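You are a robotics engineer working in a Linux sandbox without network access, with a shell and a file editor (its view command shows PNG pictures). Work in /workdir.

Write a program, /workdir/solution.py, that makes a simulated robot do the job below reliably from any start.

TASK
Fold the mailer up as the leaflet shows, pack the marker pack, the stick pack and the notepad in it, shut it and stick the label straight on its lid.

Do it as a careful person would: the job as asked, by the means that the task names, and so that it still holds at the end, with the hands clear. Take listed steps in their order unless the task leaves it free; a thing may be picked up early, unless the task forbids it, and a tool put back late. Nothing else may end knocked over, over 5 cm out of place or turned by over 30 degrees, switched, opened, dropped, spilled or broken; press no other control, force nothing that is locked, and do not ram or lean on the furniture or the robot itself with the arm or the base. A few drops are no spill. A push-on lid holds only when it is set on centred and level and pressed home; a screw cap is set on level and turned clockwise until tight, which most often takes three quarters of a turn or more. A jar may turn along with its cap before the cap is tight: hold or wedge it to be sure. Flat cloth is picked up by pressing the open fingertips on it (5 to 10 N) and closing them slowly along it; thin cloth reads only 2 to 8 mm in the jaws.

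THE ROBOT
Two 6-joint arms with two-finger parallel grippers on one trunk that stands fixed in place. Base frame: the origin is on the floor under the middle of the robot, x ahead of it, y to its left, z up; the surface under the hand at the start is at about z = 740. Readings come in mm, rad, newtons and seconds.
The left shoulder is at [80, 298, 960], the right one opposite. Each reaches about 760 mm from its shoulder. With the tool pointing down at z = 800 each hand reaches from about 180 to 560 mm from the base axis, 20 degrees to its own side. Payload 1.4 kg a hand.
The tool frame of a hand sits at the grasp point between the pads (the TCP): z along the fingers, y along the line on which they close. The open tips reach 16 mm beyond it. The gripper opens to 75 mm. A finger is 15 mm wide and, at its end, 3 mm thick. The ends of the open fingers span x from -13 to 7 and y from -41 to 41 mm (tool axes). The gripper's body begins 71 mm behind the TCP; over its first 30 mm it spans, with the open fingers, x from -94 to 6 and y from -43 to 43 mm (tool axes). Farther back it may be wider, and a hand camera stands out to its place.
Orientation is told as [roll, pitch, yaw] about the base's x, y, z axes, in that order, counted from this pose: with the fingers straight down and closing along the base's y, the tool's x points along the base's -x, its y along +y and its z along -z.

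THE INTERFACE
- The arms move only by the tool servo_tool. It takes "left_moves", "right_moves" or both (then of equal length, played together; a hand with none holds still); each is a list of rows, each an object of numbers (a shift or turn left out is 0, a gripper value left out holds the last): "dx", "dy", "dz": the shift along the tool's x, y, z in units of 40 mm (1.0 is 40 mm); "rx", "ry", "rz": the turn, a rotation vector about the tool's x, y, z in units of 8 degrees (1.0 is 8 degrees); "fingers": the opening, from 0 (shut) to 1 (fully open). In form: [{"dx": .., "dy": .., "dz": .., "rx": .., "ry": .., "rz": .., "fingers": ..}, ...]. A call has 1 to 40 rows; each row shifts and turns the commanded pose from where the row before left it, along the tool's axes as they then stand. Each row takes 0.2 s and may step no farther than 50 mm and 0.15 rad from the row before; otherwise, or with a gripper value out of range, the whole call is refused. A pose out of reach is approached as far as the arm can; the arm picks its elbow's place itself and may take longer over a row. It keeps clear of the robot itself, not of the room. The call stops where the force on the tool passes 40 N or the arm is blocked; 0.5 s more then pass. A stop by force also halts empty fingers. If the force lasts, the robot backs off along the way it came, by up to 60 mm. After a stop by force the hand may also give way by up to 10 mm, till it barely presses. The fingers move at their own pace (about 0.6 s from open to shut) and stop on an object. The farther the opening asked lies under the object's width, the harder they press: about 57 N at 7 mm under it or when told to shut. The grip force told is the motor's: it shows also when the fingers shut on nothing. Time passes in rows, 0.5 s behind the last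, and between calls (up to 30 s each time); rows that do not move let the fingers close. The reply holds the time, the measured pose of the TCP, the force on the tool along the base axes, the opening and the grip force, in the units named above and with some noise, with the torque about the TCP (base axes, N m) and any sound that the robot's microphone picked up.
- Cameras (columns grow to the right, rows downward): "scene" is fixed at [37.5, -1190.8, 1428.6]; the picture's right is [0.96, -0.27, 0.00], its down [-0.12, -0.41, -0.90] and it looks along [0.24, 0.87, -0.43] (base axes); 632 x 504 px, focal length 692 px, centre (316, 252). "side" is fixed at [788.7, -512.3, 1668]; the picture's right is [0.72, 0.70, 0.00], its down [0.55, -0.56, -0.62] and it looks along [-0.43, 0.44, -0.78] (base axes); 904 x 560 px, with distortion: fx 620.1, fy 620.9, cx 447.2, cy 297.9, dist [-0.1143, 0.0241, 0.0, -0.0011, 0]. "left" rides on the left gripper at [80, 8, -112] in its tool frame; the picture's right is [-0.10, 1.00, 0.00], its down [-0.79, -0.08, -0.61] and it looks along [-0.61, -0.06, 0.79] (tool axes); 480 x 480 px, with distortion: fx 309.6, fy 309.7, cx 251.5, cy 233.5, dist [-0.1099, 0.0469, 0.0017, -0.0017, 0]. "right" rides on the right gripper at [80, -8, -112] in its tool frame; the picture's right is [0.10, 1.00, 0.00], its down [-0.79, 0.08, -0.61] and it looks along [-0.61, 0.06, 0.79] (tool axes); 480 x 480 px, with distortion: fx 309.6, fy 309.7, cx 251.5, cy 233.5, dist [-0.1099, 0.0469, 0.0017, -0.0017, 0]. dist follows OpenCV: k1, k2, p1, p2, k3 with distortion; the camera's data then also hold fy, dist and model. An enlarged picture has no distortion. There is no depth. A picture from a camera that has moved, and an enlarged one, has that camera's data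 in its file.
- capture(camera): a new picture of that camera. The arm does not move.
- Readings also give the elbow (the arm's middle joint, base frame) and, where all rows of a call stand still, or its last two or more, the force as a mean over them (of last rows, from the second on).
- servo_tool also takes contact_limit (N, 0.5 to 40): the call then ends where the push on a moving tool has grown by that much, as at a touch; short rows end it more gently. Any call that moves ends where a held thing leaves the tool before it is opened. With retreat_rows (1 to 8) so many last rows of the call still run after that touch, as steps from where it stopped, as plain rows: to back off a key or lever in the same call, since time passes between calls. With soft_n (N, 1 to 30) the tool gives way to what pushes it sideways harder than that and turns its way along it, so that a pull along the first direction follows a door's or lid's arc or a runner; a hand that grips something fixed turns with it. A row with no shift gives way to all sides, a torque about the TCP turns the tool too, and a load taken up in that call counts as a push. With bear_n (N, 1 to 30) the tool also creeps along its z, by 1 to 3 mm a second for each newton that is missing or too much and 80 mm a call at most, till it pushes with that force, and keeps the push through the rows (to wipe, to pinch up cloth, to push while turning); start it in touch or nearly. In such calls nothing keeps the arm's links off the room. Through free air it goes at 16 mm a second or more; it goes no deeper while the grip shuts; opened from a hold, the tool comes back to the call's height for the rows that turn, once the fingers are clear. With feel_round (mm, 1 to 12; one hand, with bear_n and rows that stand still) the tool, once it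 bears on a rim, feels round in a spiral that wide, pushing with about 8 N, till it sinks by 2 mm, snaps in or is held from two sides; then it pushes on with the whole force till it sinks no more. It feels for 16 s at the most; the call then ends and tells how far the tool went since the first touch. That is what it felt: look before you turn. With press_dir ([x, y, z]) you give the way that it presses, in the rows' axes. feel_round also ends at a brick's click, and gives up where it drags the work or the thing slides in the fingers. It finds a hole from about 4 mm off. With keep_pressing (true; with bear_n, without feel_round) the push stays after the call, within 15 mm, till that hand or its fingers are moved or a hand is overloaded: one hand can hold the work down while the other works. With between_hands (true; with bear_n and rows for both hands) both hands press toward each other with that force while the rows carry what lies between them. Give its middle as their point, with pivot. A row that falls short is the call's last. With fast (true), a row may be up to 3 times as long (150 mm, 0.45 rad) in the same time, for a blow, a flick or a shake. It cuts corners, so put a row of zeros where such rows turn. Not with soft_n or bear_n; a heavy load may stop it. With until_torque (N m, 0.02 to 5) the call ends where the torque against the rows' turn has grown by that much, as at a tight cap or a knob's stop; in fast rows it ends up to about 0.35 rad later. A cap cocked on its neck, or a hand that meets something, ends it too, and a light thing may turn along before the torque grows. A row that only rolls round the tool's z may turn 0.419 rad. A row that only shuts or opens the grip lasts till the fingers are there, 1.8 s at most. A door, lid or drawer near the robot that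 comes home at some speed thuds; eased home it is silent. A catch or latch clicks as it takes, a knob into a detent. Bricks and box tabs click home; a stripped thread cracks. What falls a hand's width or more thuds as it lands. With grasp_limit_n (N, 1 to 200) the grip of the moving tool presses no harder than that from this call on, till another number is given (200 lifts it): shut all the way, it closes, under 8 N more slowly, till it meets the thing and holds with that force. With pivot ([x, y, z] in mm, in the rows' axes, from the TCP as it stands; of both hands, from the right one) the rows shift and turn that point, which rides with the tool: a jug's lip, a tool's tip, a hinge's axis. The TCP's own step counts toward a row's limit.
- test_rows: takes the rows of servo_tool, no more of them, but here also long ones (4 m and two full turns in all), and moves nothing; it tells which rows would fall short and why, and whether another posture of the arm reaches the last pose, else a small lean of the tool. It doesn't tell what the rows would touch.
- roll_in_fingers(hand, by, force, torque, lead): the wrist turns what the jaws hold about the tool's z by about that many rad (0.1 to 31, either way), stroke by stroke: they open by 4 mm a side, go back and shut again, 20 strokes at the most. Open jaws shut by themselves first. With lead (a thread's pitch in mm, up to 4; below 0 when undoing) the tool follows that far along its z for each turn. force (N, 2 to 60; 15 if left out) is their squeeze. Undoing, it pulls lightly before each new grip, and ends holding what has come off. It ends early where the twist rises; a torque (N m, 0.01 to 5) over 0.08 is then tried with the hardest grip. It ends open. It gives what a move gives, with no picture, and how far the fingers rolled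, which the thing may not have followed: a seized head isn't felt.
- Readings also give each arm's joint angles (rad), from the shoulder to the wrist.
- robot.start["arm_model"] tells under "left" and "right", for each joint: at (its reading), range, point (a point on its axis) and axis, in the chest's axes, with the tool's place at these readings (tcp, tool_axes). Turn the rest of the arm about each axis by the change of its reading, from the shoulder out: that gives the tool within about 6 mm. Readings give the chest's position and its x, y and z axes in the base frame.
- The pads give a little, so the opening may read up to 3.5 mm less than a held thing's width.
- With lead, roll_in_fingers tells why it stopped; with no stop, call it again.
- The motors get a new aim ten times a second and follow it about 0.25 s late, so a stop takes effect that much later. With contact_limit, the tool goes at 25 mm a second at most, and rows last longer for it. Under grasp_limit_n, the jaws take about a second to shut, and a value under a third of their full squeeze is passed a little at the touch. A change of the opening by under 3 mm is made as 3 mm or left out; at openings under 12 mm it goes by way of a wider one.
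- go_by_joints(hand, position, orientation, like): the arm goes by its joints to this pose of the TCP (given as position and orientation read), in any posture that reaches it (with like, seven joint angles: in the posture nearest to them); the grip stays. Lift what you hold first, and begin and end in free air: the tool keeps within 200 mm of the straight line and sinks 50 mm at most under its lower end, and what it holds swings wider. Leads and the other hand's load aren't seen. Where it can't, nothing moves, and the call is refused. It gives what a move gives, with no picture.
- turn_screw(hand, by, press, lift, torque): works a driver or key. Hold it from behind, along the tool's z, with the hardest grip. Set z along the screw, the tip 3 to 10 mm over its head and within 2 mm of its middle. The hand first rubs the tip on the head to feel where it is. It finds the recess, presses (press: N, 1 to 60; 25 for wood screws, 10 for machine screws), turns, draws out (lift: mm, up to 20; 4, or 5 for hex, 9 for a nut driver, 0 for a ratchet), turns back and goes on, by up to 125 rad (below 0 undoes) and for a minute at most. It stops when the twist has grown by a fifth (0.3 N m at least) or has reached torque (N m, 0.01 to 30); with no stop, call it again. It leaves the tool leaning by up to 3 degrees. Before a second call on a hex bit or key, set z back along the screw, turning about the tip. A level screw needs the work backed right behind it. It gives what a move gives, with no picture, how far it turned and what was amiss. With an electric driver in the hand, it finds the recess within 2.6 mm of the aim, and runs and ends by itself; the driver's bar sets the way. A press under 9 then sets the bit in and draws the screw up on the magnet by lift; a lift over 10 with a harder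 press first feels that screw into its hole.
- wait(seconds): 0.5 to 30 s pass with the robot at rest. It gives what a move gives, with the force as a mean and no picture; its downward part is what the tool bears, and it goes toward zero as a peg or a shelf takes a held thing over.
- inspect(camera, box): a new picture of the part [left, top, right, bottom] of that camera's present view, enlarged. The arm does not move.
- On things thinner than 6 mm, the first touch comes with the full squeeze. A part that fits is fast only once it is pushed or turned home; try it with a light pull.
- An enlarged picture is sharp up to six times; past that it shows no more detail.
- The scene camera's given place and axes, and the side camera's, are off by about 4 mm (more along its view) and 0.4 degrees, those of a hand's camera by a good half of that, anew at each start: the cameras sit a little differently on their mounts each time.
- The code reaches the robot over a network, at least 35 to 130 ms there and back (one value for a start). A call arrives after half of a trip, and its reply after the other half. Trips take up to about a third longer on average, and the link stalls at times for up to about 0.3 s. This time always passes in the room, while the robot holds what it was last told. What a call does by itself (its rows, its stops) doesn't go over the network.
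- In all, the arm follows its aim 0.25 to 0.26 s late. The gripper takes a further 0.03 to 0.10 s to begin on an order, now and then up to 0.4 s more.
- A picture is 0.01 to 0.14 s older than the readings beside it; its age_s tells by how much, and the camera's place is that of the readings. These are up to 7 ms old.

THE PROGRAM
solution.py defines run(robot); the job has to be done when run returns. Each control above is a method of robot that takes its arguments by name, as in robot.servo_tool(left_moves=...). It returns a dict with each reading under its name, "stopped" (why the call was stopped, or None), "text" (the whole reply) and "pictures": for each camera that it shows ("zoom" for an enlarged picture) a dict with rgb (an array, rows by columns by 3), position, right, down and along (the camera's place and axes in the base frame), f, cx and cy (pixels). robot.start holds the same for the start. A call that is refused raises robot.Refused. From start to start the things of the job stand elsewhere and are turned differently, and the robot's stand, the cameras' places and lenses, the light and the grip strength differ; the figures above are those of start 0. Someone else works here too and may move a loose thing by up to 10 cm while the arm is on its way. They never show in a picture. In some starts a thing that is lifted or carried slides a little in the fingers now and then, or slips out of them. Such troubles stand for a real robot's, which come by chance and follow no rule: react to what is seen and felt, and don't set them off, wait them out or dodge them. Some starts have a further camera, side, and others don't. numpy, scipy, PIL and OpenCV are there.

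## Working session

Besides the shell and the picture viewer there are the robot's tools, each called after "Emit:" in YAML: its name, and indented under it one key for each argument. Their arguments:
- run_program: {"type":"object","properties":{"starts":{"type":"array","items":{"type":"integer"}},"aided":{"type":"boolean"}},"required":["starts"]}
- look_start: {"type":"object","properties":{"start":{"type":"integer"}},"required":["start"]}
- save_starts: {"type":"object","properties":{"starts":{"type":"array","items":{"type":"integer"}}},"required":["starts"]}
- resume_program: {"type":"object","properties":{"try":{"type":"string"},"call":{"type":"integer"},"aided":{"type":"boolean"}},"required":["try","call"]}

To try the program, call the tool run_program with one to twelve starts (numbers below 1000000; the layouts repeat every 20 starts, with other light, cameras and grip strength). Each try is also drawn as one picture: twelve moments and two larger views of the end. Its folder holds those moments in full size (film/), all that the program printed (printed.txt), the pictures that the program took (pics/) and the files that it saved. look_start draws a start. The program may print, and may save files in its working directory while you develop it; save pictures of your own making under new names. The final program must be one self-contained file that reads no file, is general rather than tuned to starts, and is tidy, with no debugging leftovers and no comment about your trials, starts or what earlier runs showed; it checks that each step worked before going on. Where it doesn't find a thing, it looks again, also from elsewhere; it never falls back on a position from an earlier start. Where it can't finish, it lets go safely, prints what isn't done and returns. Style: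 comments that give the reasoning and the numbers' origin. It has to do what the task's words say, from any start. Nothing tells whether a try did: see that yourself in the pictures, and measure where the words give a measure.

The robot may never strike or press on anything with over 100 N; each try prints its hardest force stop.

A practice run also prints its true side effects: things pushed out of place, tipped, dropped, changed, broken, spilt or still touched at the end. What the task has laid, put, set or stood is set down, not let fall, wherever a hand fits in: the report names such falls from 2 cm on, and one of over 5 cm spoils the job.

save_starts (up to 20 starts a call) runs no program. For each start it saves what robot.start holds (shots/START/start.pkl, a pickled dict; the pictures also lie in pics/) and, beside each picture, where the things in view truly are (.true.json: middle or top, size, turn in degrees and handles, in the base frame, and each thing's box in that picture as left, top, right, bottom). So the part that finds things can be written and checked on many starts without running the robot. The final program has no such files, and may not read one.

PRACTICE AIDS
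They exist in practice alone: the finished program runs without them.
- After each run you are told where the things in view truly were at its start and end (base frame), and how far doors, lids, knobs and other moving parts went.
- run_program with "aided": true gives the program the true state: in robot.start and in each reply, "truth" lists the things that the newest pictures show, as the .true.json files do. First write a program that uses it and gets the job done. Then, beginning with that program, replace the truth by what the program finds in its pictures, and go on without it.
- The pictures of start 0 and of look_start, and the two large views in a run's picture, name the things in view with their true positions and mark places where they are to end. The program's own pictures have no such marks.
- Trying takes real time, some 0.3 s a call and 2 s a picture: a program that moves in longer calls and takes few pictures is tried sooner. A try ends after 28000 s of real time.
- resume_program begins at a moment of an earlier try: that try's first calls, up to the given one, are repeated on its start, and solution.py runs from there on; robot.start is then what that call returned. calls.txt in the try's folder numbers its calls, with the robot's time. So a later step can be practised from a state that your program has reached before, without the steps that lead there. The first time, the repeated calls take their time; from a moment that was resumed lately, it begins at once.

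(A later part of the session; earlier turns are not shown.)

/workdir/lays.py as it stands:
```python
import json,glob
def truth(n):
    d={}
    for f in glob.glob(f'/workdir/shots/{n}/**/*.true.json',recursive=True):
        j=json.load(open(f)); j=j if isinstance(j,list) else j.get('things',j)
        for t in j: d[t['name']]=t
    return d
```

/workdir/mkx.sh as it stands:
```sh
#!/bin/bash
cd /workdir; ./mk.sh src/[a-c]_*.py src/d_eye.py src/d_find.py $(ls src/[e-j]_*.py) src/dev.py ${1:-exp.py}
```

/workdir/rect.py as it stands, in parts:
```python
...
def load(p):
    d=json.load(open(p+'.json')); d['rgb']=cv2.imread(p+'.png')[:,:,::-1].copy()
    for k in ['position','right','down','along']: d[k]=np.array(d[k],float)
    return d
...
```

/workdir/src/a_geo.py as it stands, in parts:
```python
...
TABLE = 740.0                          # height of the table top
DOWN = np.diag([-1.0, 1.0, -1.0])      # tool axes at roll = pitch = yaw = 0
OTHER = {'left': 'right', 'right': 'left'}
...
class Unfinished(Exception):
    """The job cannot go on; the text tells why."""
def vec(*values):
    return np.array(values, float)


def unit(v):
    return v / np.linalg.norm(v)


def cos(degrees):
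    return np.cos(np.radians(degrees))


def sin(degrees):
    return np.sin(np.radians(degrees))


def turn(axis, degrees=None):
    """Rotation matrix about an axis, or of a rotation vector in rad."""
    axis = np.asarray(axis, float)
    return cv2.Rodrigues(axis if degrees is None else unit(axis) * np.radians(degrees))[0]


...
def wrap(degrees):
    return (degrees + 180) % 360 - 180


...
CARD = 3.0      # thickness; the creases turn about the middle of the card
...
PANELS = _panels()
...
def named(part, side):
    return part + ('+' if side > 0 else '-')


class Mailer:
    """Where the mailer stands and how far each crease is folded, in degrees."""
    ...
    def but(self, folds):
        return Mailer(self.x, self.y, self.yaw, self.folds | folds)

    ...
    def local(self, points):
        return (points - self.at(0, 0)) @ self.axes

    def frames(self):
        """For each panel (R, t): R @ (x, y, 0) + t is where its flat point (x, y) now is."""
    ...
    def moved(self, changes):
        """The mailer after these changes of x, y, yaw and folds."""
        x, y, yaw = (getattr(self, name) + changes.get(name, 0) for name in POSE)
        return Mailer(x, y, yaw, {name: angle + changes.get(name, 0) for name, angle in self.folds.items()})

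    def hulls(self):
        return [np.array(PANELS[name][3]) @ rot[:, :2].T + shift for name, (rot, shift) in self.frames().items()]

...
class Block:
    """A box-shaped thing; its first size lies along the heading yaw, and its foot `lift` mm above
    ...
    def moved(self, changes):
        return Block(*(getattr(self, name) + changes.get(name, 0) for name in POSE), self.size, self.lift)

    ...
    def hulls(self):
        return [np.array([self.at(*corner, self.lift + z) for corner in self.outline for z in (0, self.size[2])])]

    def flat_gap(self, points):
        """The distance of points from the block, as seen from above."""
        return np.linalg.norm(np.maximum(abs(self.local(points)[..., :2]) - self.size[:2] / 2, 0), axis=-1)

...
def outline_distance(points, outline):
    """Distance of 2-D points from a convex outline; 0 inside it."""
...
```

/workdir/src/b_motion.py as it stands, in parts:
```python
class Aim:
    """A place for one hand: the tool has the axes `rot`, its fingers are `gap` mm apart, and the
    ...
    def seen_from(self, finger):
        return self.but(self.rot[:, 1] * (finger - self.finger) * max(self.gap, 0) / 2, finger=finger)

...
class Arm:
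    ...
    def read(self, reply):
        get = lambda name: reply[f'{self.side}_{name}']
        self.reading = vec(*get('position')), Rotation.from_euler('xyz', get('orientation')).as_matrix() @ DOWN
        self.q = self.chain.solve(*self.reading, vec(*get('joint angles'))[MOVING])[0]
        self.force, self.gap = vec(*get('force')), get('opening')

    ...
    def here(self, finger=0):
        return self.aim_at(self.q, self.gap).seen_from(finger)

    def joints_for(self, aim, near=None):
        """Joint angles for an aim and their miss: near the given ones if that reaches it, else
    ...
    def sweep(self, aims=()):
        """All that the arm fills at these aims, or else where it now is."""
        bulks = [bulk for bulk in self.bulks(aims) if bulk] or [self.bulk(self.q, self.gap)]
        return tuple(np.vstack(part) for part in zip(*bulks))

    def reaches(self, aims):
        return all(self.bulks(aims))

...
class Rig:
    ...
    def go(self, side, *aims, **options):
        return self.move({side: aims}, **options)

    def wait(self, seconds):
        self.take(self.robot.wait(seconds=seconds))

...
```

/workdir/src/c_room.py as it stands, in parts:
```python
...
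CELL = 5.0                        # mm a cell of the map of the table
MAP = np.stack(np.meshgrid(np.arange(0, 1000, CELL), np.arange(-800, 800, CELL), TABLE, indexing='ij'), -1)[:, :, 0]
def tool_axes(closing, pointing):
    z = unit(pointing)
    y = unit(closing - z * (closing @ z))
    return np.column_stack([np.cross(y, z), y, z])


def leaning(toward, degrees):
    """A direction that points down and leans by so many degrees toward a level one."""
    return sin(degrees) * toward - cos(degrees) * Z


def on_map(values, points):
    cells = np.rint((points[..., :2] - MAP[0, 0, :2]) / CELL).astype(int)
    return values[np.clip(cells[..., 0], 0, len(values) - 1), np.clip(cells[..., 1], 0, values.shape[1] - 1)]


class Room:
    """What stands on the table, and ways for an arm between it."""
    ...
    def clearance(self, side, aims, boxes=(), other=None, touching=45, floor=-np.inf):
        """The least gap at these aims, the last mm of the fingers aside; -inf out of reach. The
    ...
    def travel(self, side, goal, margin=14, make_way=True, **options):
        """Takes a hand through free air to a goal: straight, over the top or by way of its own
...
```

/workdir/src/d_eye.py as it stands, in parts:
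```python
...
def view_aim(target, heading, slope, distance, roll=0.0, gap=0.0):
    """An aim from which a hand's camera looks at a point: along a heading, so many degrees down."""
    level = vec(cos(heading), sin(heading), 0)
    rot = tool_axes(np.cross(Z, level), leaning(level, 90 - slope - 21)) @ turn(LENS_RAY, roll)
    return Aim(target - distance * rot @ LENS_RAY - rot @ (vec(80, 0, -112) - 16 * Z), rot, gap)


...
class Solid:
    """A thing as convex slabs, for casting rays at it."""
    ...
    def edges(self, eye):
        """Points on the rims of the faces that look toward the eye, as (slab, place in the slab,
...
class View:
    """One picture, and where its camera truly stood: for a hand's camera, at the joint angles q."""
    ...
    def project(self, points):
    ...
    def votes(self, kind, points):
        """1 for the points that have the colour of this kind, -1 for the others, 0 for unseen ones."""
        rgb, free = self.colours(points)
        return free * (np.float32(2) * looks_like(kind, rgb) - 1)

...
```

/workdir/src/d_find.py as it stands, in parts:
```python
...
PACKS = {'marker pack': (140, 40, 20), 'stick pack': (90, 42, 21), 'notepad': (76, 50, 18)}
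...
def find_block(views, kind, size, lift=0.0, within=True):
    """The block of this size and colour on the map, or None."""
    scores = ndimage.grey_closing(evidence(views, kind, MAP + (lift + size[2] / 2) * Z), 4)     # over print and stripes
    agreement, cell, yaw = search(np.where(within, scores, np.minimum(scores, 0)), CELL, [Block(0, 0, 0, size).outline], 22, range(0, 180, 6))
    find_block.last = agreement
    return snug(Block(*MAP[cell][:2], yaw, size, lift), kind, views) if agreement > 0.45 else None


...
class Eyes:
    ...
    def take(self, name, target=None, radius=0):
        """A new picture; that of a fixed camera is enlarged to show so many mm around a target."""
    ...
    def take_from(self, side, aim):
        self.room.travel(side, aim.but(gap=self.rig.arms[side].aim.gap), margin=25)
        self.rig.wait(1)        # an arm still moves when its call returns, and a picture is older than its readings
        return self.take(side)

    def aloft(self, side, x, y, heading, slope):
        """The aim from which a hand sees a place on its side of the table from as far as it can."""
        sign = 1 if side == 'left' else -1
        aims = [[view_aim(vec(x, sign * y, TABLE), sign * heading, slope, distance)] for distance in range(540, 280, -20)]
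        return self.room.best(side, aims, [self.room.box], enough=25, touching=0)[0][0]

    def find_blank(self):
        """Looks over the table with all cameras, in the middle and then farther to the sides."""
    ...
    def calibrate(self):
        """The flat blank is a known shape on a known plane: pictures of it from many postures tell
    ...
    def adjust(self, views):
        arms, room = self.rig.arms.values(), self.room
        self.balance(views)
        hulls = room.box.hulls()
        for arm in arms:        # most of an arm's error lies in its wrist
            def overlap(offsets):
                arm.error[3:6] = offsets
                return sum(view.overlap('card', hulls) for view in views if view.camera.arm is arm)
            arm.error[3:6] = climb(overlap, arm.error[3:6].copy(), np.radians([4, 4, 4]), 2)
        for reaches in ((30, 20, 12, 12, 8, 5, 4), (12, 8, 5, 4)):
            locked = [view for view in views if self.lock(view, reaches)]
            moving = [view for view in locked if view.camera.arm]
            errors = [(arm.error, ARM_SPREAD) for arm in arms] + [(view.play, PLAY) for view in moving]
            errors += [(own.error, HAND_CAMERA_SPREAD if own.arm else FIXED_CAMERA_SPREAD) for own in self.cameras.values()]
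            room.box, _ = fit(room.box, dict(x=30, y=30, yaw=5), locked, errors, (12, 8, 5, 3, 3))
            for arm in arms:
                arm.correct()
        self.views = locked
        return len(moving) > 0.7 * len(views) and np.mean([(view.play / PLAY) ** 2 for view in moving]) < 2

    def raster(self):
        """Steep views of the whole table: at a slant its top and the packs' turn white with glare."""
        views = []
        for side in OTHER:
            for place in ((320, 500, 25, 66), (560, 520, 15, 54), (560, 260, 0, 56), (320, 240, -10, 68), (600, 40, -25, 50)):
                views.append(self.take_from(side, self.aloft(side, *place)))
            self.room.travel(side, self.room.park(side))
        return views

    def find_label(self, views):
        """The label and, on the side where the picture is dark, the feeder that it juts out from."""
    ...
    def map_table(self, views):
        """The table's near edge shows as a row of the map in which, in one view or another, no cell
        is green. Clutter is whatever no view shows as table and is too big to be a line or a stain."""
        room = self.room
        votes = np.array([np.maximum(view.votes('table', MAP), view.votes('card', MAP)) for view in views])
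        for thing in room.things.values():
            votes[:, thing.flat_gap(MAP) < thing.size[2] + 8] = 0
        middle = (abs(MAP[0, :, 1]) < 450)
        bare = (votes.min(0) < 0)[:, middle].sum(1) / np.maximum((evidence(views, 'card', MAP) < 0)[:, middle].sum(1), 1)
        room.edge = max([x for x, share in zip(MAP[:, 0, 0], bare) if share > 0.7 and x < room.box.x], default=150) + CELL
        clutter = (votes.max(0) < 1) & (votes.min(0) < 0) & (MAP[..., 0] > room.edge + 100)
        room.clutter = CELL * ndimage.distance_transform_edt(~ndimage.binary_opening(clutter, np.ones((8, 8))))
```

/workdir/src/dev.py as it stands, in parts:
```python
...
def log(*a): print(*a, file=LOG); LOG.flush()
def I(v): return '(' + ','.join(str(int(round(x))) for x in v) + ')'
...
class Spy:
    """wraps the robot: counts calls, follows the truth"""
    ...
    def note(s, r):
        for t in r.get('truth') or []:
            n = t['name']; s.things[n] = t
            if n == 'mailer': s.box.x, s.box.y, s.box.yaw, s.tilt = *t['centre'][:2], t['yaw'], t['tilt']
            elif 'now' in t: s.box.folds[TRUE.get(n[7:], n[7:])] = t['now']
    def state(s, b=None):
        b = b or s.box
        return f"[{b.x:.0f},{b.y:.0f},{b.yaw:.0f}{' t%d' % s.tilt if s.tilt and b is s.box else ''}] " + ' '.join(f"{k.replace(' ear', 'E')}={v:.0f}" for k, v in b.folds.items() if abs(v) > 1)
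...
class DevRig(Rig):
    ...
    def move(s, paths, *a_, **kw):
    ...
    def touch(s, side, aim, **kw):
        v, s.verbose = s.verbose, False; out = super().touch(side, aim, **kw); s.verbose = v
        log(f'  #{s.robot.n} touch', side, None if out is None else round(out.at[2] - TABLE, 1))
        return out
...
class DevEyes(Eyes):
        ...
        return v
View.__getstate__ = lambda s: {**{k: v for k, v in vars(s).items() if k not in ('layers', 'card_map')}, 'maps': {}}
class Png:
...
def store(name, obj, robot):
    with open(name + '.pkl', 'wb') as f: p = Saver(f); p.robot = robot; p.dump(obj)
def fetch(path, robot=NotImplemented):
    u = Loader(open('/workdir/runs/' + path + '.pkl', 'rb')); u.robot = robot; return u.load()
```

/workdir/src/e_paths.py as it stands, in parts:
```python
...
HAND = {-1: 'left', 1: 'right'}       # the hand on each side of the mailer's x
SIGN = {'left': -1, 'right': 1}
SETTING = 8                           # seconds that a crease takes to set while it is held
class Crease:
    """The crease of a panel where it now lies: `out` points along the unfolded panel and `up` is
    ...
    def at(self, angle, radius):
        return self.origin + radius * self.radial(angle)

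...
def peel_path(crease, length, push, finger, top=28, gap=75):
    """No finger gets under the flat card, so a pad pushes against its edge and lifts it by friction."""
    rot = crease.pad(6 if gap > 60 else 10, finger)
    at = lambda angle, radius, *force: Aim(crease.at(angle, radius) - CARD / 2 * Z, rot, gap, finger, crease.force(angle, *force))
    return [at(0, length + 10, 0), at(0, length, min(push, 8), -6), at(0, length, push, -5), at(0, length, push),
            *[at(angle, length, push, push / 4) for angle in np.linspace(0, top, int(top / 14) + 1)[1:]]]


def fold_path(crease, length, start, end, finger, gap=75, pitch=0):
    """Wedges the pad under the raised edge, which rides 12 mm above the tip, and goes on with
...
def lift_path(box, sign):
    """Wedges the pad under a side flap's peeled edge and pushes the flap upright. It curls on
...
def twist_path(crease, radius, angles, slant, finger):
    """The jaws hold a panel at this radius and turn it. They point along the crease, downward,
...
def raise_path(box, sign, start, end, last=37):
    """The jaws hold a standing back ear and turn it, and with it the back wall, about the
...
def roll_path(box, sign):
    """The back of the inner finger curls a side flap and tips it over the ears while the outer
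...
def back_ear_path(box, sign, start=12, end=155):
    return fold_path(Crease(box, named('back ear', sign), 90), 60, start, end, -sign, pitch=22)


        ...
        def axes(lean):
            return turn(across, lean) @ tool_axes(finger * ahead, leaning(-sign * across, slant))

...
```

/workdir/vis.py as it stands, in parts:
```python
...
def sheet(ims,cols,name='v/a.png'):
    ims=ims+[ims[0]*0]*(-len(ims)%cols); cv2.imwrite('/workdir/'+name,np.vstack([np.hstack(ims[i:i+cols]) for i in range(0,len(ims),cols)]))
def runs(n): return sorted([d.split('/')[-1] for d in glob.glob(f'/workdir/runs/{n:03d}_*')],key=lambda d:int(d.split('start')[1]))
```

```bash
cd /workdir && cat > src/f_work.py <<'E'


# ------------------------------------------------ what the hands do again and again

class Worker:
    def __init__(self, rig, room, eyes):
        self.rig, self.room, self.eyes = rig, room, eyes
        self.holding = room.holding

    @property
    def box(self):
        return self.room.box

    def look(self, expected=None):
        """Measures the mailer's place anew, and those folds that may have changed."""
        self.eyes.track(expected or {})

    def achieve(self, what, done, attempt, tries=4):
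        """Repeats an attempt, which is told how many have failed, till it has worked."""
        for failed in range(tries):
            if done():
                return
            attempt(failed)
        if not done():
            raise Unfinished(f'could not {what}')

    def press(self, aims, force):
        """Brings fingertips that stand over the card down on it with this force. The height is
        known to about 5 mm and an arm gives 1 mm for 2.5 N, so that goes in steps."""
        self.rig.move({side: aim.but(-3 * Z) for side, aim in aims.items()}, step=15)
        for _ in range(2):
            self.rig.move({side: aim.but(push=-force * Z) for side, aim in aims.items()}, step=15)
            aims = {side: aim.but(np.clip((self.rig.arms[side].force[2] - force) / 2.5, -4, 4) * Z)
                    for side, aim in aims.items()}
        self.holding |= {side: aim.but(push=-force * Z) for side, aim in aims.items()}

    def bear(self, side, aim, force, tries=6):
        """Goes on down from an aim, 2 mm at most a step, till the hand bears with this force."""
        arm = self.rig.arms[side]
        for share in np.minimum(1, -aim.push[2] / force + np.arange(1, tries + 1) / 3):
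            aim = aim.but(np.clip((arm.force[2] + aim.push[2]) / 4, -2, 2) * Z, push=-share * force * Z)
            self.rig.go(side, aim, step=6)
        return aim

    def fingertip(self, side, spots, work=(), boxes=()):
        """An aim for the shut fingers at one of these spots of the mailer, leaning away from the
        aims `work` of the other hand."""
        box, other = self.box, self.rig.arms[OTHER[side]].sweep(work)

        def aim(x, y, z, lean, way, camera):
            return Aim(box.at(x, y, z), box.axes @ turn(vec(sin(way), -cos(way), 0), lean) @ turn(Z, camera - 180) @ DOWN)

        def worth(choice):      # 25 mm are room enough; an upright hand presses more steadily
            return min(self.room.clearance(side, [aim(*choice).but(push=-20 * Z)], [box, *boxes], other), 25) - choice[3] / 10

        leans = [(0, 0), *itertools.product((20, 38), range(0, 360, 45))]
        choice = max((vec(*spot, *lean, camera) for spot in spots for lean in leans for camera in range(180, 361, 45)), key=worth)
        for _ in range(2):
            choice = max((choice + vec(0, 0, 0, *step) * (0, 0, 0, 6, 16, 16) for step in itertools.product((0, -1, 1), repeat=3)), key=worth)
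        return aim(*choice)

    def hold(self, side, spots, work, force=24):
        """Presses the flat card on the table."""
        aim = self.fingertip(side, [(*spot, CARD) for spot in spots], work)
        self.room.travel(side, aim.but(25 * Z))
        self.press({side: aim}, force)

    def let_go(self, *sides):
        aims = {side: self.holding.pop(side).but(push=0 * Z) for side in sides}
        self.rig.move({side: [aim.but(4 * Z), aim.but(30 * Z)] for side, aim in aims.items()}, step=20)

    def pinch(self, side, aim, gap, force=30, by=45):
        """Takes a standing panel between the jaws and tells if it is there: card reads 2 to 3 mm."""
        self.room.travel(side, aim.but(-by * aim.rot[:, 2], gap=gap))
        self.rig.go(side, aim.but(gap=gap), step=20)
        self.rig.go(side, aim, grasp_limit_n=force)
        self.rig.wait(1)
        self.holding[side] = aim
        return self.rig.arms[side].gap > 1

    def withdraw(self, side, gap=30, by=45):
        """Takes the push off and opens the jaws, so that they take nothing along, and draws them out."""
        aim = self.rig.arms[side].aim.but(push=0 * Z)
        self.holding.pop(side, None)
        self.rig.go(side, aim, aim.but(gap=gap), grasp_limit_n=200)
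        self.rig.go(side, aim.but(-by * aim.rot[:, 2], gap=gap), step=20)


# ------------------------------------------------------------ sliding the mailer

BEST_PLACE = vec(385, 15, -90)      # the middle of where both arms reach all the work


def footprint(box):
    """Points around each panel, as seen from above."""
    return np.vstack([hull + share * (np.roll(hull, 1, 0) - hull) for hull in box.hulls() for share in (0, 0.25, 0.5, 0.75)])


def pose_of(box):
    return vec(box.x, box.y, box.yaw)


class Mover(Worker):
    def free_map(self, packs=True):
        """How far each cell is from clutter, the robot's column and the things."""
        things = [thing for name, thing in self.room.things.items() if packs or name not in PACKS]
        column = np.linalg.norm(MAP[..., :2], axis=-1) - 90
        return np.min([self.room.clutter, column] + [thing.flat_gap(MAP) for thing in things], axis=0)

    def tracks(self, poses):
        """Where the mailer's footprint lies at each of these poses."""
        x, y, _ = self.box.local(footprint(self.box)).T
        c, s = cos(poses[:, 2:]), sin(poses[:, 2:])
        return np.stack([poses[:, :1] + c * x - s * y, poses[:, 1:2] + s * x + c * y], -1)

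    def place_for(self, paths, packs=True):
        """The place nearest to the best one where the mailer lies free, its base on the table, and
        the hands have room for paths(box). No fingertip finds a footing where the table ends just
        before the front wall's edge."""
        room, free = self.room, self.free_map(packs)
        poses = np.array(list(itertools.product(range(360, 431, 10), range(-60, 201, 15), range(-111, -75, 7))), float)
        cost = np.linalg.norm((poses - BEST_PLACE) * (2, 1, 5), axis=1) + 8 * np.maximum(35 - on_map(free, self.tracks(poses)).min(1), 0)
        cost += 20 * np.maximum(room.edge + 80 + 100 * abs(cos(poses[:, 2])) - poses[:, 0], 0)
        if self.box.folds['front'] < 30:
            cost += 100 * (abs(poses[:, 0] - 129 - room.edge - 5) < 20)
        things, boxes = room.things, [Mailer(*pose, self.box.folds) for pose in poses[np.argsort(cost)[:150]]]
        room.things = {name: thing for name, thing in things.items() if packs or name not in PACKS}
        best = next((box for box in boxes if self.has_room(paths, box, 12)), boxes[0])
        room.things = things
        return best

    def has_room(self, paths, box, margin):
        return all(self.room.clearance(side, aims, floor=margin) >= margin for side, aims in paths(box).items())

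    def route(self, goal, packs=True):
        """Poses from the mailer's present one to the goal: by way of one of many chance places for
        turning, either way round, whichever keeps clear and on the table and is short."""
        chance, free, start = np.random.default_rng(0), self.free_map(packs), pose_of(self.box)
        shares, found = np.linspace(0, 1, 13)[:, None], []
        for spread in [0] + [70] * 400:
            end = vec(goal.x, goal.y, start[2] + wrap(goal.yaw - start[2]))
            end[2] -= 360 * np.sign(end[2] - start[2]) * (spread > 0 and chance.random() < 0.25)
            first, second = (start + share * (end - start) + chance.normal(0, spread, 3) * (1, 1, 0.2) for share in (1 / 3, 2 / 3))
            poses = np.vstack([a + shares[1:] * (b - a) for a, b in ((start, first), (first, second), (second, end))])
            tracks = self.tracks(np.vstack([start, poses]))
            middle = tracks.mean(1)
            crowding = np.maximum(25 - on_map(free, tracks).min(1), 0) + np.maximum(0, [self.room.edge + 110 - middle[:, 0], middle[:, 0] - 540]).sum(0)
            found.append((np.linalg.norm(np.diff(tracks, axis=0), axis=2).mean(1).sum() + 10 * crowding.max() + 2 * crowding.sum(), poses))
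        return min(found, key=lambda own: own[0])[1]

    def grip_for(self, poses):
        """Paths for a fingertip of each hand, on card that lies flat on the table all the way and
        well apart, so that they steer the mailer's turn."""
        box, room = self.box, self.room
        grid = np.array(list(itertools.product(range(-220, 221, 22), range(-110, 300, 22))), float)
        flat = [PANELS[name][3] for name, (rot, shift) in box.frames().items() if rot[2, 2] > 0.998 and box.local(shift)[2] < 8]
        around = [grid + step for step in vec((18, 18), (18, -18), (-18, 18), (-18, -18))]
        spots = grid[np.all([np.any([outline_distance(own, outline) == 0 for outline in flat], 0) for own in around], 0)]
        tracks = np.array([[Mailer(*pose).at(*spot, CARD) for pose in poses] for spot in spots])
        tracks = tracks[tracks[..., 0].min(1) > room.edge + 25]
        apart = (tracks[:, None, :, 1] - tracks[None, :, :, 1]).min(2)
        ease = lambda y: -np.maximum(np.linalg.norm(tracks[..., :2] - (60, y), axis=2).max(1) - 400, 0) - abs(tracks[..., 0] - 380).max(1) / 4
        worth = np.minimum(apart, 240) + ease(300)[:, None] + ease(-300)[None]
        boxes = [Mailer(*pose, box.folds) for pose in poses]
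        for rank in np.argsort(-worth, axis=None)[:240:4]:
            for pitch, lean in ((15, 0), (0, 18), (25, 22)):
                paths = {side: [Aim(at, turn(X, lean * SIGN[side]) @ turn(Y, -pitch) @ DOWN, box=own) for at, own in zip(tracks[index], boxes)]
                         for side, index in zip(('left', 'right'), np.unravel_index(rank, worth.shape))}
                if all(room.clearance(side, [path[i]], other=self.rig.arms[OTHER[side]].sweep([paths[OTHER[side]][i]])) > 8
                       for i in (0, -1, len(poses) // 2) for side, path in paths.items()):
                    return paths
        return None

    def stroke(self, paths, force=10):
        """Slides the mailer under the fingertips; the card's friction on the table is 0.3. The soft
        wrists trail, so at the end they are sent on by what they read to be short."""
        rig = self.rig
        for side, path in paths.items():
            self.room.travel(side, path[0].but(25 * Z))
        self.press({side: path[0] for side, path in paths.items()}, force)
        ends = {side: rig.arms[side].here().at + path[-1].at - path[0].at for side, path in paths.items()}
        for side, path in paths.items():
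            held, ways = self.holding[side], np.diff([aim.at for aim in path], axis=0)
            paths[side] = [held.but(aim.at - path[0].at, push=held.push + 0.3 * force * way / max(np.linalg.norm(way), 1))
                           for aim, way in zip(path[1:], ways)]
        rig.move(paths, step=15)
        for _ in range(2):
            rig.move({side: rig.arms[side].aim.but(np.clip(end - rig.arms[side].here().at, -15, 15) * (1, 1, 0))
                      for side, end in ends.items()}, step=10)
        self.holding |= {side: rig.arms[side].here().but(gap=0, push=0 * Z) for side in paths}
        self.let_go(*paths)

    def slide_to(self, goal):
        def stroke(failed):
            poses = np.vstack([pose_of(self.box), self.route(goal)])
            length = np.linalg.norm(np.diff(poses, axis=0) * (1, 1, 3), axis=1).cumsum()
            for most in (170, 110, 60):
                part = poses[:2 + np.searchsorted(length, most)]
                part = part[np.unique(np.linspace(0, len(part) - 1, 9).round().astype(int))]
                paths = self.grip_for(part)
                if paths:
                    self.stroke(paths)
                    self.room.box = Mailer(*part[-1, :2], wrap(part[-1, 2]), self.box.folds)
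                    break
            self.look()

        there = lambda: np.hypot(goal.x - self.box.x, goal.y - self.box.y) < 9 and abs(wrap(goal.yaw - self.box.yaw)) < 2.5
        for _ in range(14):
            if not there():
                stroke(0)

    def make_room(self, paths):
        """Slides the mailer to a better place if the hands lack reach or room for paths(box)."""
        if not self.has_room(paths, self.box, 2):
            self.slide_to(self.place_for(paths))
E
cat > src/g_pack.py <<'E'


# ------------------------------------------------------------------ the packs

# Each pack's place in the tray: y of its middle, height of its foot, and the tool's lean away from
# the lid. The notepad lies on the other two and ends 20 mm under the lid.
STOWAGE = {'marker pack': (32, 3, 19), 'stick pack': (-21, 3, 3), 'notepad': (2, 24, 13)}
GRIP_DEPTH = 12        # of the fingertips under a pack's top


class Packer(Mover):
    def grips(self, thing):
        """Aims that take a pack across its width."""
        return [Aim(thing.at(x * thing.size[0], 0, thing.size[2] - GRIP_DEPTH), thing.axes @ turn(Z, yaw) @ turn(Y, pitch) @ DOWN, thing.size[1] + 24)
                for pitch in (0, 20, -20, 35, -35) for x in (0,) for yaw in (0, 180)]

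    def best_carry(self, side, name, places):
        """The grip and the place to let go with the most room. places(grip) gives the latter's choices."""
        room = self.room
        thing = room.things.pop(name)
        plans = [[grip, place, grip.but(70 * Z), place.but(90 * Z)] for grip in self.grips(thing) for place in places(thing, grip)]
        plan, gap = room.best(side, plans, [self.box], enough=20)
        room.things[name] = thing
        return (*plan[:2], gap)

    def draw_near(self, side, name):
        """Draws a pack that lies too far off toward the shoulder, with the fingertips on its top."""
        room = self.room
        thing, shoulder, free = room.things.pop(name), self.rig.arms[side].true.points[0], None
        free = np.minimum(self.free_map(), ndimage.distance_transform_edt(~self.covered(pose_of(self.box)[None])) * CELL)
        top, near = thing.at(0, 0, thing.size[2]), unit((shoulder - thing.at(0, 0)) * (1, 1, 0))
        corners = thing.hulls()[0]
        way = max((turn(Z, angle) @ near for angle in range(-50, 51, 10)),
                  key=lambda way: min(20, *[on_map(free, corners + far * way).min() for far in (25, 50, 75, 100)]) + 30 * way @ near)
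        plans = [[Aim(top + far * way, tool_axes(np.cross(near, Z), leaning(-near, pitch))) for far in (0, 100)] for pitch in (25, 35, 45, 55)]
        (start, end), _ = room.best(side, plans, [self.box], enough=10)
        room.things[name] = thing
        room.travel(side, start.but(25 * Z))
        floor = self.rig.touch(side, start.but(6 * Z))
        if floor:
            self.rig.go(side, floor.but(push=-5 * Z), end.but(floor.at - start.at, push=-5 * Z + 2 * way), step=15)
            room.things[name] = thing.moved(dict(x=85 * way[0], y=85 * way[1]))
        self.rig.go(side, self.rig.arms[side].here().but(40 * Z, gap=0), step=15)

    def covered(self, poses):
        """The cells that the mailer covers at any of these poses."""
        mask = np.zeros(MAP.shape[:2], np.uint8)
        for pose in poses:
            for hull in Mailer(*pose, self.box.folds).hulls():
                cv2.fillConvexPoly(mask, cv2.convexHull(np.int32((hull[:, 1::-1] - MAP[0, 0, 1::-1]) / CELL + 0.5)), 1)
        return mask > 0

    def carry(self, name, places):
        """Takes a pack and sets it down at one of the places. Tells whether it got there."""
        rig, room = self.rig, self.room
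        side = 'left' if room.things[name].y > -60 else 'right'
        arm = rig.arms[side]
        for _ in range(6):      # till the pack is seen to lie where the hand is about to go
            thing = room.things[name]
            grip, place, gap = self.best_carry(side, name, places)
            if gap == -np.inf:
                self.draw_near(side, name)
                self.eyes.find_pack(name, side)
                continue
            room.travel(side, grip.but(70 * Z))
            seen = self.eyes.find_pack(name, side, from_here=True)
            if np.linalg.norm(seen.at(0, 0) - thing.at(0, 0)) < 25 and abs(wrap(2 * (seen.yaw - thing.yaw))) < 30:
                break
        else:
            return False
        grip, place, gap = self.best_carry(side, name, places)
        thing, width = room.things[name], thing.size[1]
        room.travel(side, grip.but(35 * Z))
        del room.things[name]
        held = rig.go(side, grip, step=10, contact_limit=12)
        if held:
            rig.go(side, grip.but(gap=-10), grasp_limit_n=12)       # light cartons: no harder than this
            rig.wait(1)
        still_held = lambda: abs(arm.gap - width) < 6
        lattice = [thing.at(x, y, thing.size[2] / 2) for x in np.linspace(-1, 1, 7) * (thing.size[0] / 2 - 8) for y in (10 - width / 2, width / 2 - 10)]
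        arm.load = np.c_[(lattice - grip.tcp) @ grip.rot, np.full(14, 14)]
        shut = lambda aim, rise=0: aim.but(rise * Z, gap=-10)
        rise = 90 if place.box else 35
        held = (held and still_held() and rig.go(side, shut(grip, 35), step=15, carrying=True) and still_held()
                and room.travel(side, shut(place, rise), carrying=True, step=25) and still_held())
        if held:
            rig.go(side, shut(place, 12), step=15, carrying=True)
            rig.go(side, shut(place), step=6, carrying=True, contact_limit=10)
        arm.load, room.things[name], aim = arm.load[:0], thing, arm.aim.but(gap=min(75, max(arm.gap, width) + 7))
        rig.go(side, aim, grasp_limit_n=200)
        rig.go(side, aim.but(-80 * aim.rot[:, 2]), step=20)
        return held

    def set_aside(self, name, poses, last):
        """Sets a pack down on free table, away from the mailer's way and farther from its last pose."""
        room = self.room
        near = lambda poses: ndimage.distance_transform_edt(~self.covered(poses)) * CELL
        apart = np.minimum(near(poses) - 15, near(last[None]) - 55)

        def in_the_way():
            thing = room.things[name]
            return apart[thing.flat_gap(MAP) < CELL].min() < 0

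        def attempt(failed):
            thing = room.things.pop(name)
            free = np.min([apart - 12, self.free_map() - 30, room.green - 10], axis=0)
            room.things[name] = thing
            spots = [Block(x, y, yaw, thing.size) for x in range(230, 600, 20) for y in range(150, 620, 20) for yaw in range(0, 180, 30)]
            rim_of = lambda own: own.at(0, 0) + np.c_[np.vstack([own.outline * (share, 1) for share in (1, 0.33)]), np.zeros(8)] @ own.axes.T
            cost = lambda own: (10 * max(0, -on_map(free, rim_of(own)).min()) + np.hypot(own.x - 380, own.y - 400) / 2
                                + np.hypot(own.x - thing.x, own.y - thing.y) / 4 + abs(wrap(2 * (own.yaw - thing.yaw))) / 6)
            spot = min(spots, key=cost)
            if self.carry(name, lambda thing, grip: [Aim(spot.at(*thing.local(grip.at)), spot.axes @ turn(Z, yaw) @ thing.axes.T @ grip.rot, grip.gap)
                                                     for yaw in (0, 180)]):
                room.things[name] = spot
            self.eyes.find_pack(name, 'left')

        for failed in range(3):
            if in_the_way():
                attempt(failed)

    def lay_out(self):
        """Brings the blank to where it is folded, its lid pointing away from the robot."""
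        goal = self.place_for(tray_paths, packs=False)
        poses = np.vstack([pose_of(self.box), self.route(goal, packs=False)])
        for name in sorted(PACKS, key=lambda name: self.room.things[name].x):
            self.set_aside(name, poses[np.linalg.norm((poses - poses[0]) * (1, 1, 3), axis=1) > 10], poses[-1])
        self.look()
        self.slide_to(goal)

    def pack(self, name):
        y, z, lean = STOWAGE[name]

        def places(thing, grip):
            box, (length, width, height) = self.box, thing.size
            return [Aim(box.at(0, y, z + height - GRIP_DEPTH + abs(sin(lean)) * width / 2), box.axes @ turn(X, lean) @ turn(Z, yaw) @ thing.axes.T @ grip.rot,
                        width + 7, box=box) for yaw in (0, 180)]

        def attempt(failed):
            if self.carry(name, places):
                self.room.things[name] = Block(*self.box.at(0, y)[:2], self.box.yaw, PACKS[name], z)
            self.look()
            self.eyes.find_pack(name, 'left')

        def inside():
            return (abs(self.box.local(self.room.things[name].hulls()[0]))[:, :2] < (105, 72)).all()

        self.achieve(f'pack the {name}', inside, attempt)
        del self.room.things[name]
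E
cat > src/h_tray.py <<'E'


# ----------------------------------------------------------- folding the tray

FRONT_EARS, BACK_EARS = ([named(part, sign) for sign in HAND] for part in ('front ear', 'back ear'))


class Folder(Mover):
    def peel(self, side, path, crease, against=0.0, seconds=3):
        """Lifts an edge by the friction of a pad that pushes against it, its tip on the table; the
        hand that holds the blank pushes back. Where the edge overhangs, the tip goes lower."""
        rig, holder = self.rig, OTHER[side]
        self.room.travel(side, path[0].but(20 * Z))
        floor = rig.touch(side, path[0].but(5 * Z), force=7) or path[0].but(-6 * Z)
        path = [aim.but(floor.at - path[0].at) for aim in path]
        held = self.holding[holder]
        braced = lambda aim: held.but(push=held.push + against * crease.out * (aim.push @ crease.out) / (path[2].push @ crease.out))
        rig.go(side, path[1], step=8)
        rig.move({side: path[2], holder: braced(path[2])}, step=10)
        rig.move({side: path[3:], holder: [braced(aim) for aim in path[3:]]}, step=10)
        rig.wait(seconds)
        clear = path[-1].but(12 * crease.out, push=0 * Z)
        rig.move({side: [clear, clear.but(at=path[0].at + 12 * crease.out + max(12, 0.6 * (clear.at[2] - TABLE)) * Z)], holder: held}, step=20)

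    def front_wall(self):
        """The wall springs back by 60 degrees, so it is pressed over to 150."""
        rig = self.rig
        peeling = lambda box, push=14: peel_path(Crease(box, 'front', -5), 64, push, -1, gap=36)
        folding = lambda box, start=12: fold_path(Crease(box, 'front', -80), 64, start, 130, -1, 45)

        def attempt(failed):
            self.make_room(lambda box: {'left': peeling(box) + folding(box)})
            self.hold('right', [(25, 25)], peeling(self.box) + folding(self.box), 30)
            if self.box.folds['front'] < 6:
                self.peel('left', peeling(self.box, 14 + 2 * failed), Crease(self.box, 'front', -5), 10 + failed)
                self.look({'front': 12})
            if self.box.folds['front'] >= 6:
                crease, path, held = Crease(self.box, 'front', -80), folding(self.box, self.box.folds['front']), self.holding['right']
                self.room.travel('left', path[0].but(8 * Z))
                rig.move({'left': path, 'right': [held, held.but(push=held.push + 5 * crease.out)]}, step=15)
                for angle, force in ((138, 8), (145, 15), (150, 22)):
                    rig.go('left', path[-1].but(at=crease.at(angle, 54) + 2 * Z, push=force * leaning(-crease.out, 25)), step=10)
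                rig.wait(SETTING)
                back = [aim.but(push=0 * Z) for aim in folding(self.box)[:-7:-1]]
                rig.move({'left': back + [back[-1].but(50 * Z)], 'right': held}, step=20)
                self.room.box = self.box.but({'front': 88} | dict.fromkeys(FRONT_EARS, -8))
            self.let_go('right')
            self.look({name: self.box.folds[name] for name in ['front', *FRONT_EARS]})

        self.achieve('raise the front wall', lambda: self.box.folds['front'] > 80, attempt)

    def front_ear(self, sign):
        rig, side, name = self.rig, HAND[sign], named('front ear', sign)
        twisting = lambda box, angles: twist_path(Crease(box, name, -108), 40, angles, 0, sign)

        def attempt(failed):
            self.make_room(lambda box: {side: twisting(box, (20, 150))})
            start = self.box.folds[name]
            path = [aim for aim in twisting(self.box, range(int(max(start, 0)), 161, 10)) if rig.arms[side].reaches([aim])]
            self.hold(OTHER[side], [(-60 * sign, 30), (-140 * sign, 0)], path, 18)
            if self.pinch(side, path[0].but(at=twisting(self.box, [start])[0].at), 70 if start < 50 else 40, 25):
                rig.go(side, *path, step=20)
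                rig.wait(SETTING)
                rig.go(side, *twisting(self.box, range(150, 89, -10)), step=20)
            self.withdraw(side)
            self.let_go(OTHER[side])
            self.look({name: 88, 'front': self.box.folds['front']})

        self.achieve('turn a front ear in', lambda: self.box.folds[name] > 72, attempt)

    def back_ear(self, sign):
        rig, side, name = self.rig, HAND[sign], named('back ear', sign)
        peeling = lambda box, push=6: peel_path(Crease(box, name, 90), 60, push, -sign)

        def attempt(failed):
            self.make_room(lambda box: {side: peeling(box) + back_ear_path(box, sign)})
            self.hold(OTHER[side], [(-50 * sign, 45), (-140 * sign, 30)], peeling(self.box) + back_ear_path(self.box, sign))
            if self.box.folds[name] < 6:
                self.peel(side, peeling(self.box, 6 + 1.5 * failed), Crease(self.box, name, 90), 2 * failed)
                self.look({name: 12})
            if self.box.folds[name] >= 6:
                path, back = back_ear_path(self.box, sign, self.box.folds[name]), back_ear_path(self.box, sign)[:-7:-1]
                self.room.travel(side, path[0].but(8 * Z))
                rig.go(side, *path, step=15)
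                rig.wait(SETTING)
                rig.go(side, *[aim.but(push=0 * Z) for aim in back + [back[-1].but(40 * Z)]], step=20)
                self.room.box = self.box.but({name: 90})
            self.let_go(OTHER[side])
            self.look({name: self.box.folds[name]})

        self.achieve('turn a back ear in', lambda: self.box.folds[name] > 75, attempt)

    def side_flap(self, sign):
        """Breaks a side flap's creases, so that it stays off the table for the finger that rolls it."""
        rig, side, names = self.rig, HAND[sign], [named(part, sign) for part in ('outer', 'top', 'inner')]
        peeling = lambda box, push=9: peel_path(Crease(box, names[1], 0), 70, push, -sign, 50)
        lifted = lambda: self.box.hulls()[list(PANELS).index(names[2])][:, 2].max() - TABLE

        def attempt(failed):
            self.make_room(lambda box: {side: peeling(box) + lift_path(box, sign)})
            self.hold(OTHER[side], [(-30 * sign, 0)], peeling(self.box) + lift_path(self.box, sign))
            if lifted() < 12:
                self.peel(side, peeling(self.box, 9 + 1.5 * failed), Crease(self.box, names[1], 0), 4 + failed, 6)
                self.look(dict(zip(names, (0, 8, 18))))
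            if lifted() >= 12:
                path = lift_path(self.box, sign)
                self.room.travel(side, path[0].but(15 * Z))
                floor = rig.touch(side, path[0].but(3 * Z)) or path[0]
                rig.go(side, *[aim.but((floor.at[2] - TABLE) * Z) for aim in path], step=14)
                rig.wait(SETTING)
                rig.go(side, path[-1].but(60 * sign * self.box.axes[:, 0] + 50 * Z, push=0 * Z), step=20)
                self.room.box = self.box.but(dict(zip(names, (21, 5, 39))))
            self.let_go(OTHER[side])
            self.look({name: self.box.folds[name] for name in names})

        self.achieve('lift a side flap', lambda: lifted() > 55, attempt)

    def back_wall(self, sign):
        """The hands raise the back wall by its ears, hand over hand, and the last one keeps it up."""
        rig, before = self.rig, None
        for sign, end in ((sign, 32), (-sign, 60), (sign, 88)):
            side, start = HAND[sign], self.box.folds['back']
            path = raise_path(self.box, sign, start, end, (end - start + 10) if end < 40 else 37 if end > 80 else min(37, end - start + 4))
            self.pinch(side, path[0], 36)
            if before:
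                self.withdraw(before, 36)
            rig.go(side, *path[1:], step=12, degrees=5)
            self.holding[side], before = path[-1] if end < 80 else self.bear(side, path[-1], 20, 3), side
            self.room.box = self.box.but({'back': end - 4})
            self.look({name: self.box.folds[name] for name in ('back', 'lid')})

    def roll(self, sign):
        rig, side, path = self.rig, HAND[sign], roll_path(self.box, sign)
        self.room.travel(side, path[0].but(15 * Z))
        rig.go(side, *path[:7], step=15, grasp_limit_n=200)
        rig.go(side, *path[7:10], step=10, degrees=5)
        rig.go(side, *path[10:], step=8)
        aim = path[-1].seen_from(0).but(gap=-10, lever=-87 * path[-1].rot[:, 2])
        rig.go(side, aim, grasp_limit_n=40)
        rig.wait(1)
        seated = self.seat(sign, aim)
        self.room.box = self.box.but({named(part, sign): 90 for part in ('outer', 'top', 'inner')} | {'front': 90, 'back': 90})
        return seated

    def seat(self, sign, aim):
        """The jaws keep the tabs over their slots, but so lightly that the inner wall can glide
        down when the gripper's body presses on the roll. Rocking helps it over the friction."""
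        rig, side, (across, ahead, _) = self.rig, HAND[sign], self.box.axes.T
        clicks = rig.clicks + 2
        for force, grip in ((30, 10), (34, 10), (34, 20), (34, 6)):
            rig.go(side, aim, grasp_limit_n=grip)
            rig.wait(1)
            pressed = self.bear(side, aim, force)
            if rig.clicks < clicks:
                rig.go(side, *[pressed.but(-8 * way * sign * across, rot=turn(ahead, -4 * way * sign) @ aim.rot)
                               for way in (1, -1, 1, 0)], step=8, degrees=3)
            if rig.clicks >= clicks:
                break
        rig.go(side, pressed.but(gap=17), grasp_limit_n=200)
        self.bear(side, pressed.but(gap=17), 35, 3)
        rig.go(side, aim.but(gap=17), aim.but(gap=36), aim.but(70 * Z, gap=36))
        return rig.clicks >= clicks

    def walls(self):
        def paths(box, sign):
            return {HAND[sign]: raise_path(box, sign, 0, 32, 42)[::5], HAND[-sign]: roll_path(box, -sign)[:5]}

        sign = -1 if self.has_room(lambda box: paths(box, -1), self.box, 2) and not self.has_room(lambda box: paths(box, 1), self.box, 2) else 1
        self.make_room(lambda box: paths(box, sign))
        self.back_wall(sign)
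        if not self.roll(-sign):
            raise Unfinished('the tabs did not click')
        self.withdraw(HAND[sign], 24, 70)
        self.look({name: self.box.folds[name] for name in ('back', 'lid')})
        self.make_room(lambda box: {HAND[sign]: roll_path(box, sign)[:5]})
        self.hold(HAND[-sign], [(-20 * sign, 0)], roll_path(self.box, sign), 18)
        seated = self.roll(sign)
        self.let_go(HAND[-sign])
        self.look({name: self.box.folds[name] for name in ('back', 'lid')})
        if not seated:
            raise Unfinished('the tabs did not click')
E
```

```text
(no output)
```

```bash
cd /workdir && python3 - <<'E'
import re
s=open('src/d_find.py').read()
s=s.replace("    find_block.last = agreement\n","").replace("        self.views = locked\n","")
s=s.replace("""        room.clutter = CELL * ndimage.distance_transform_edt(~ndimage.binary_opening(clutter, np.ones((8, 8))))
""","""        room.clutter = CELL * ndimage.distance_transform_edt(~ndimage.binary_opening(clutter, np.ones((8, 8))))
        green = (votes.max(0) > 0) | np.any([thing.flat_gap(MAP) < 30 for thing in room.things.values()], 0)
        room.green = CELL * ndimage.distance_transform_edt(ndimage.binary_closing(green, np.ones((5, 5))) & (MAP[..., 0] > room.edge))

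    def on_table(self):
        return (MAP[..., 0] > self.room.edge) & (self.room.things['feeder'].flat_gap(MAP) > 5)

    def survey(self):
        room = self.room
        for _ in range(3):
            room.box = self.find_blank()
            if self.calibrate():
                break
        else:
            raise Unfinished('the pictures of the blank do not agree')
        views = []
        for _ in range(2):
            views += self.raster(40 * bool(views))
            if self.find_label(views):
                self.map_table(views)
                room.things |= {name: found for name, size in PACKS.items() if (found := find_block(views, name, size, within=self.on_table()))}
                if len(room.things) > len(PACKS):
                    return self.map_table(views)
        raise Unfinished('not in sight: ' + ', '.join(name for name in ('feeder', *PACKS) if name not in room.things))

    def find_pack(self, name, side, from_here=False):
        \"\"\"Looks for a pack from where the hand is, then from above its last place, then everywhere.\"\"\"
        room, sign = self.room, 1 if side == 'left' else -1
        thing = room.things[name]

        def here():
            self.rig.wait(1)
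            return [self.take(side)]

        def above():
            return [self.take_from(side, self.aloft(side, thing.x, sign * thing.y, 0, np.interp(thing.x, (400, 700), (72, 52))))]

        for look, far in [(here, 120)] * from_here + [(above, 220), (self.raster, 2000)]:
            found = find_block(look(), name, thing.size, thing.lift, self.on_table() & (np.linalg.norm(MAP - thing.at(0, 0), axis=-1) < far))
            if found:
                room.things[name] = found
                return found
        raise Unfinished(f'the {name} is out of sight')

    def telling_aim(self, side, box, loose, known):
        \"\"\"The aim from which a hand's camera adds the most to what is known of the loose values (a
        normal matrix), and what will then be known.\"\"\"
        arm, hulls, sign = self.rig.arms[side], dict(zip(PANELS, box.hulls())), 1 if side == 'left' else -1
        target = np.vstack([hulls[name] for name in ['base', *loose] if name in hulls]).mean(0)
        solid, nudged = Solid(box), [Solid(box.moved({name: 0.01 * spread})) for name, spread in loose.items()]
        other, best = self.rig.arms[OTHER[side]].sweep(), (np.inf, None, known)
        for heading, slope in itertools.product((-95, -60, -25, 15), (30, 48, 70)):
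            aim = view_aim(target, sign * heading, slope, 350)
            if self.room.clearance(side, [aim], [box], other, 0) > 20:
                view = self.view(side, self.cameras[side].first, arm.joints_for(aim)[0])
                index, local, way, clear = solid.edges(view.pose()[0])
                points = solid.place(index, local)
                rates = np.array([((own.place(index, local) - points) * way).sum(1) / 0.01 for own in nudged])
                normal = known + rates * view.free(view.project(points[None]))[0] * np.where(clear, 0.05, 0.015) @ rates.T
                best = min(best, (np.trace(np.linalg.inv(normal)), aim, normal), key=lambda own: own[0])
        return best[1:]

    def track(self, expected):
        box, views = self.room.box.but(expected), []
        loose = dict(x=15, y=15, yaw=6) | dict.fromkeys(expected, 20)
        known, self.room.box = np.eye(len(loose)), box
        for side in OTHER:
            if side not in self.room.holding:
                aim, known = self.telling_aim(side, box, loose, known)
                if aim:
                    views.append(self.take_from(side, aim))
        views += [self.take(name, box.at(0, 60, 30), 330) for name in self.fixed]
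        self.room.box = self.locate(box, expected, views)
""")
s=s.replace("    def raster(self):","    def raster(self, swing=0):").replace("""            for place in ((320, 500, 25, 66), (560, 520, 15, 54), (560, 260, 0, 56), (320, 240, -10, 68), (600, 40, -25, 50)):
                views.append(self.take_from(side, self.aloft(side, *place)))""","""            for x, y, heading, slope in ((320, 500, 25, 66), (560, 520, 15, 54), (560, 260, 0, 56), (320, 240, -10, 68), (600, 40, -25, 50)):
                views.append(self.take_from(side, self.aloft(side, x, y, heading + swing, slope)))""")
open('src/d_find.py','w').write(s)
s=open('src/dev.py').read()
s=s.replace("View.__getstate__","""    def locate(s, box, expected, views):
        spy = s.rig.robot; true = spy.box.but({})
        LOOKS.append(dict(tag=s.tag, n=spy.n, box=box, expected=dict(expected), views=views, truth=true, tilt=spy.tilt))
        log(f' #{spy.n} look', len(views), spy.state())
        return true
    def find_pack(s, name, *a, **k):
        f = super().find_pack(name, *a, **k); t = s.rig.robot.things.get(name)
        if t: log(f" #{s.rig.robot.n} {name} seen {I((f.x, f.y, f.yaw))} err {I((f.x - t['centre'][0], f.y - t['centre'][1], wrap(2 * (f.yaw - t['yaw'])) / 2))} z{t['centre'][2] - 740:.0f} t{t['tilt']}")
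        return f
LOOKS = []
def drive(robot, steps, source=None, verbose=False):
    '''steps: [(name, fn(team))]; source: 'RUN/name' checkpoint'''
    t0 = time.time(); spy = Spy(robot)
    if source:
        rig, room, eyes, old = fetch(source, robot); rig.robot = spy; vars(spy).update(n=old.n, box=old.box, things=old.things); spy.note(robot.start)
    else:
        rig = DevRig(spy); room = rig.room = Room(rig); eyes = DevEyes(rig, room)
    rig.verbose = verbose
    try:
        for name, fn in steps:
            eyes.tag = name; fn(rig, room, eyes); log(f'== {name} done, call {spy.n}, {time.time() - t0:.0f}s real, clock {rig.reply["clock"]:.0f}')
            store('cp_' + name.replace(' ', '_'), (rig, room, eyes, spy), robot)
    except Exception:
        log(traceback.format_exc()[-900:])
    finally:
        store('looks', LOOKS, robot); store('rec', [v for v in REC if v.tag != 'survey' and not any(v in l['views'] for l in LOOKS)], robot)
View.__getstate__""")
open('src/dev.py','w').write(s)
E
cat > exp.py <<'E'
W = lambda cls, name, *a: (lambda *t: getattr(cls(*t), name)(*a))
STEPS = [('survey', lambda rig, room, eyes: eyes.survey()), ('lay', W(Packer, 'lay_out')), ('front', W(Folder, 'front_wall')),
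         ('fe-', W(Folder, 'front_ear', -1)), ('fe+', W(Folder, 'front_ear', 1)), ('be-', W(Folder, 'back_ear', -1)), ('be+', W(Folder, 'back_ear', 1)),
         ('sf-', W(Folder, 'side_flap', -1)), ('sf+', W(Folder, 'side_flap', 1)), ('walls', W(Folder, 'walls'))]
def run(robot):
    drive(robot, STEPS)
E
./mkx.sh
cat > t1.py <<'E'
exec(open('vis.py').read())
from lays import truth
ims=[]
for r in runs(82):
    eyes,REC=fetch(r+'/rec'); room=eyes.room; rig=eyes.rig
    views=REC[-10:]; room.things={}
    eyes.find_label(views); eyes.map_table(views)
    room.things |= {name: found for name, size in PACKS.items() if (found := find_block(views, name, size, within=eyes.on_table()))}
    eyes.map_table(views)
    P=Packer(rig,room,eyes); t=time.time()
    goal=P.place_for(tray_paths,packs=False); t1=time.time(); poses=P.route(goal,packs=False); t2=time.time()
    g=P.grip_for(np.vstack([pose_of(room.box),poses[:8]])); t3=time.time()
    print(r,'edge',room.edge,I(pose_of(room.box)),'->',I(pose_of(goal)),f'{t1-t:.1f} {t2-t1:.1f} {t3-t2:.1f}',g and {s:I(room.box.local(p[0].at)) for s,p in g.items()})
    im=np.dstack([np.clip(P.free_map()*5,0,120),np.clip(room.green*5,0,160),P.covered(poses)*120]).astype(np.uint8); im[P.covered(poses[-1:])]=(0,200,255)
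    im[P.covered(pose_of(room.box)[None])&~ndimage.binary_erosion(P.covered(pose_of(room.box)[None]))]=255
    ims.append(cv2.resize(im[::-1,::-1],None,fx=2,fy=2,interpolation=0))
sheet(ims,3)
E
python3 t1.py
```

```text
built
082_start0 edge 165.0 (354,52,-175) -> (390,30,-97) 0.2 0.6 0.1 {'left': '(-44,-88,3)', 'right': '(22,176,3)'}
082_start3 edge 320.0 (465,-86,-114) -> (400,15,-90) 0.1 0.6 0.1 {'left': '(-66,-110,3)', 'right': '(220,0,3)'}
082_start4 edge 175.0 (413,217,-141) -> (360,135,-111) 4.9 0.6 0.1 {'left': '(-66,-88,3)', 'right': '(220,22,3)'}
082_start13 edge 220.0 (494,-180,-3) -> (390,0,-90) 0.1 0.6 0.1 {'left': '(-110,176,3)', 'right': '(-66,-88,3)'}
082_start14 edge 325.0 (447,75,-79) -> (410,30,-90) 0.1 0.7 0.1 {'left': '(-110,-44,3)', 'right': '(132,-88,3)'}
082_start19 edge 270.0 (442,43,-94) -> (380,45,-90) 0.2 0.6 0.1 {'left': '(-132,-66,3)', 'right': '(154,-44,3)'}
```

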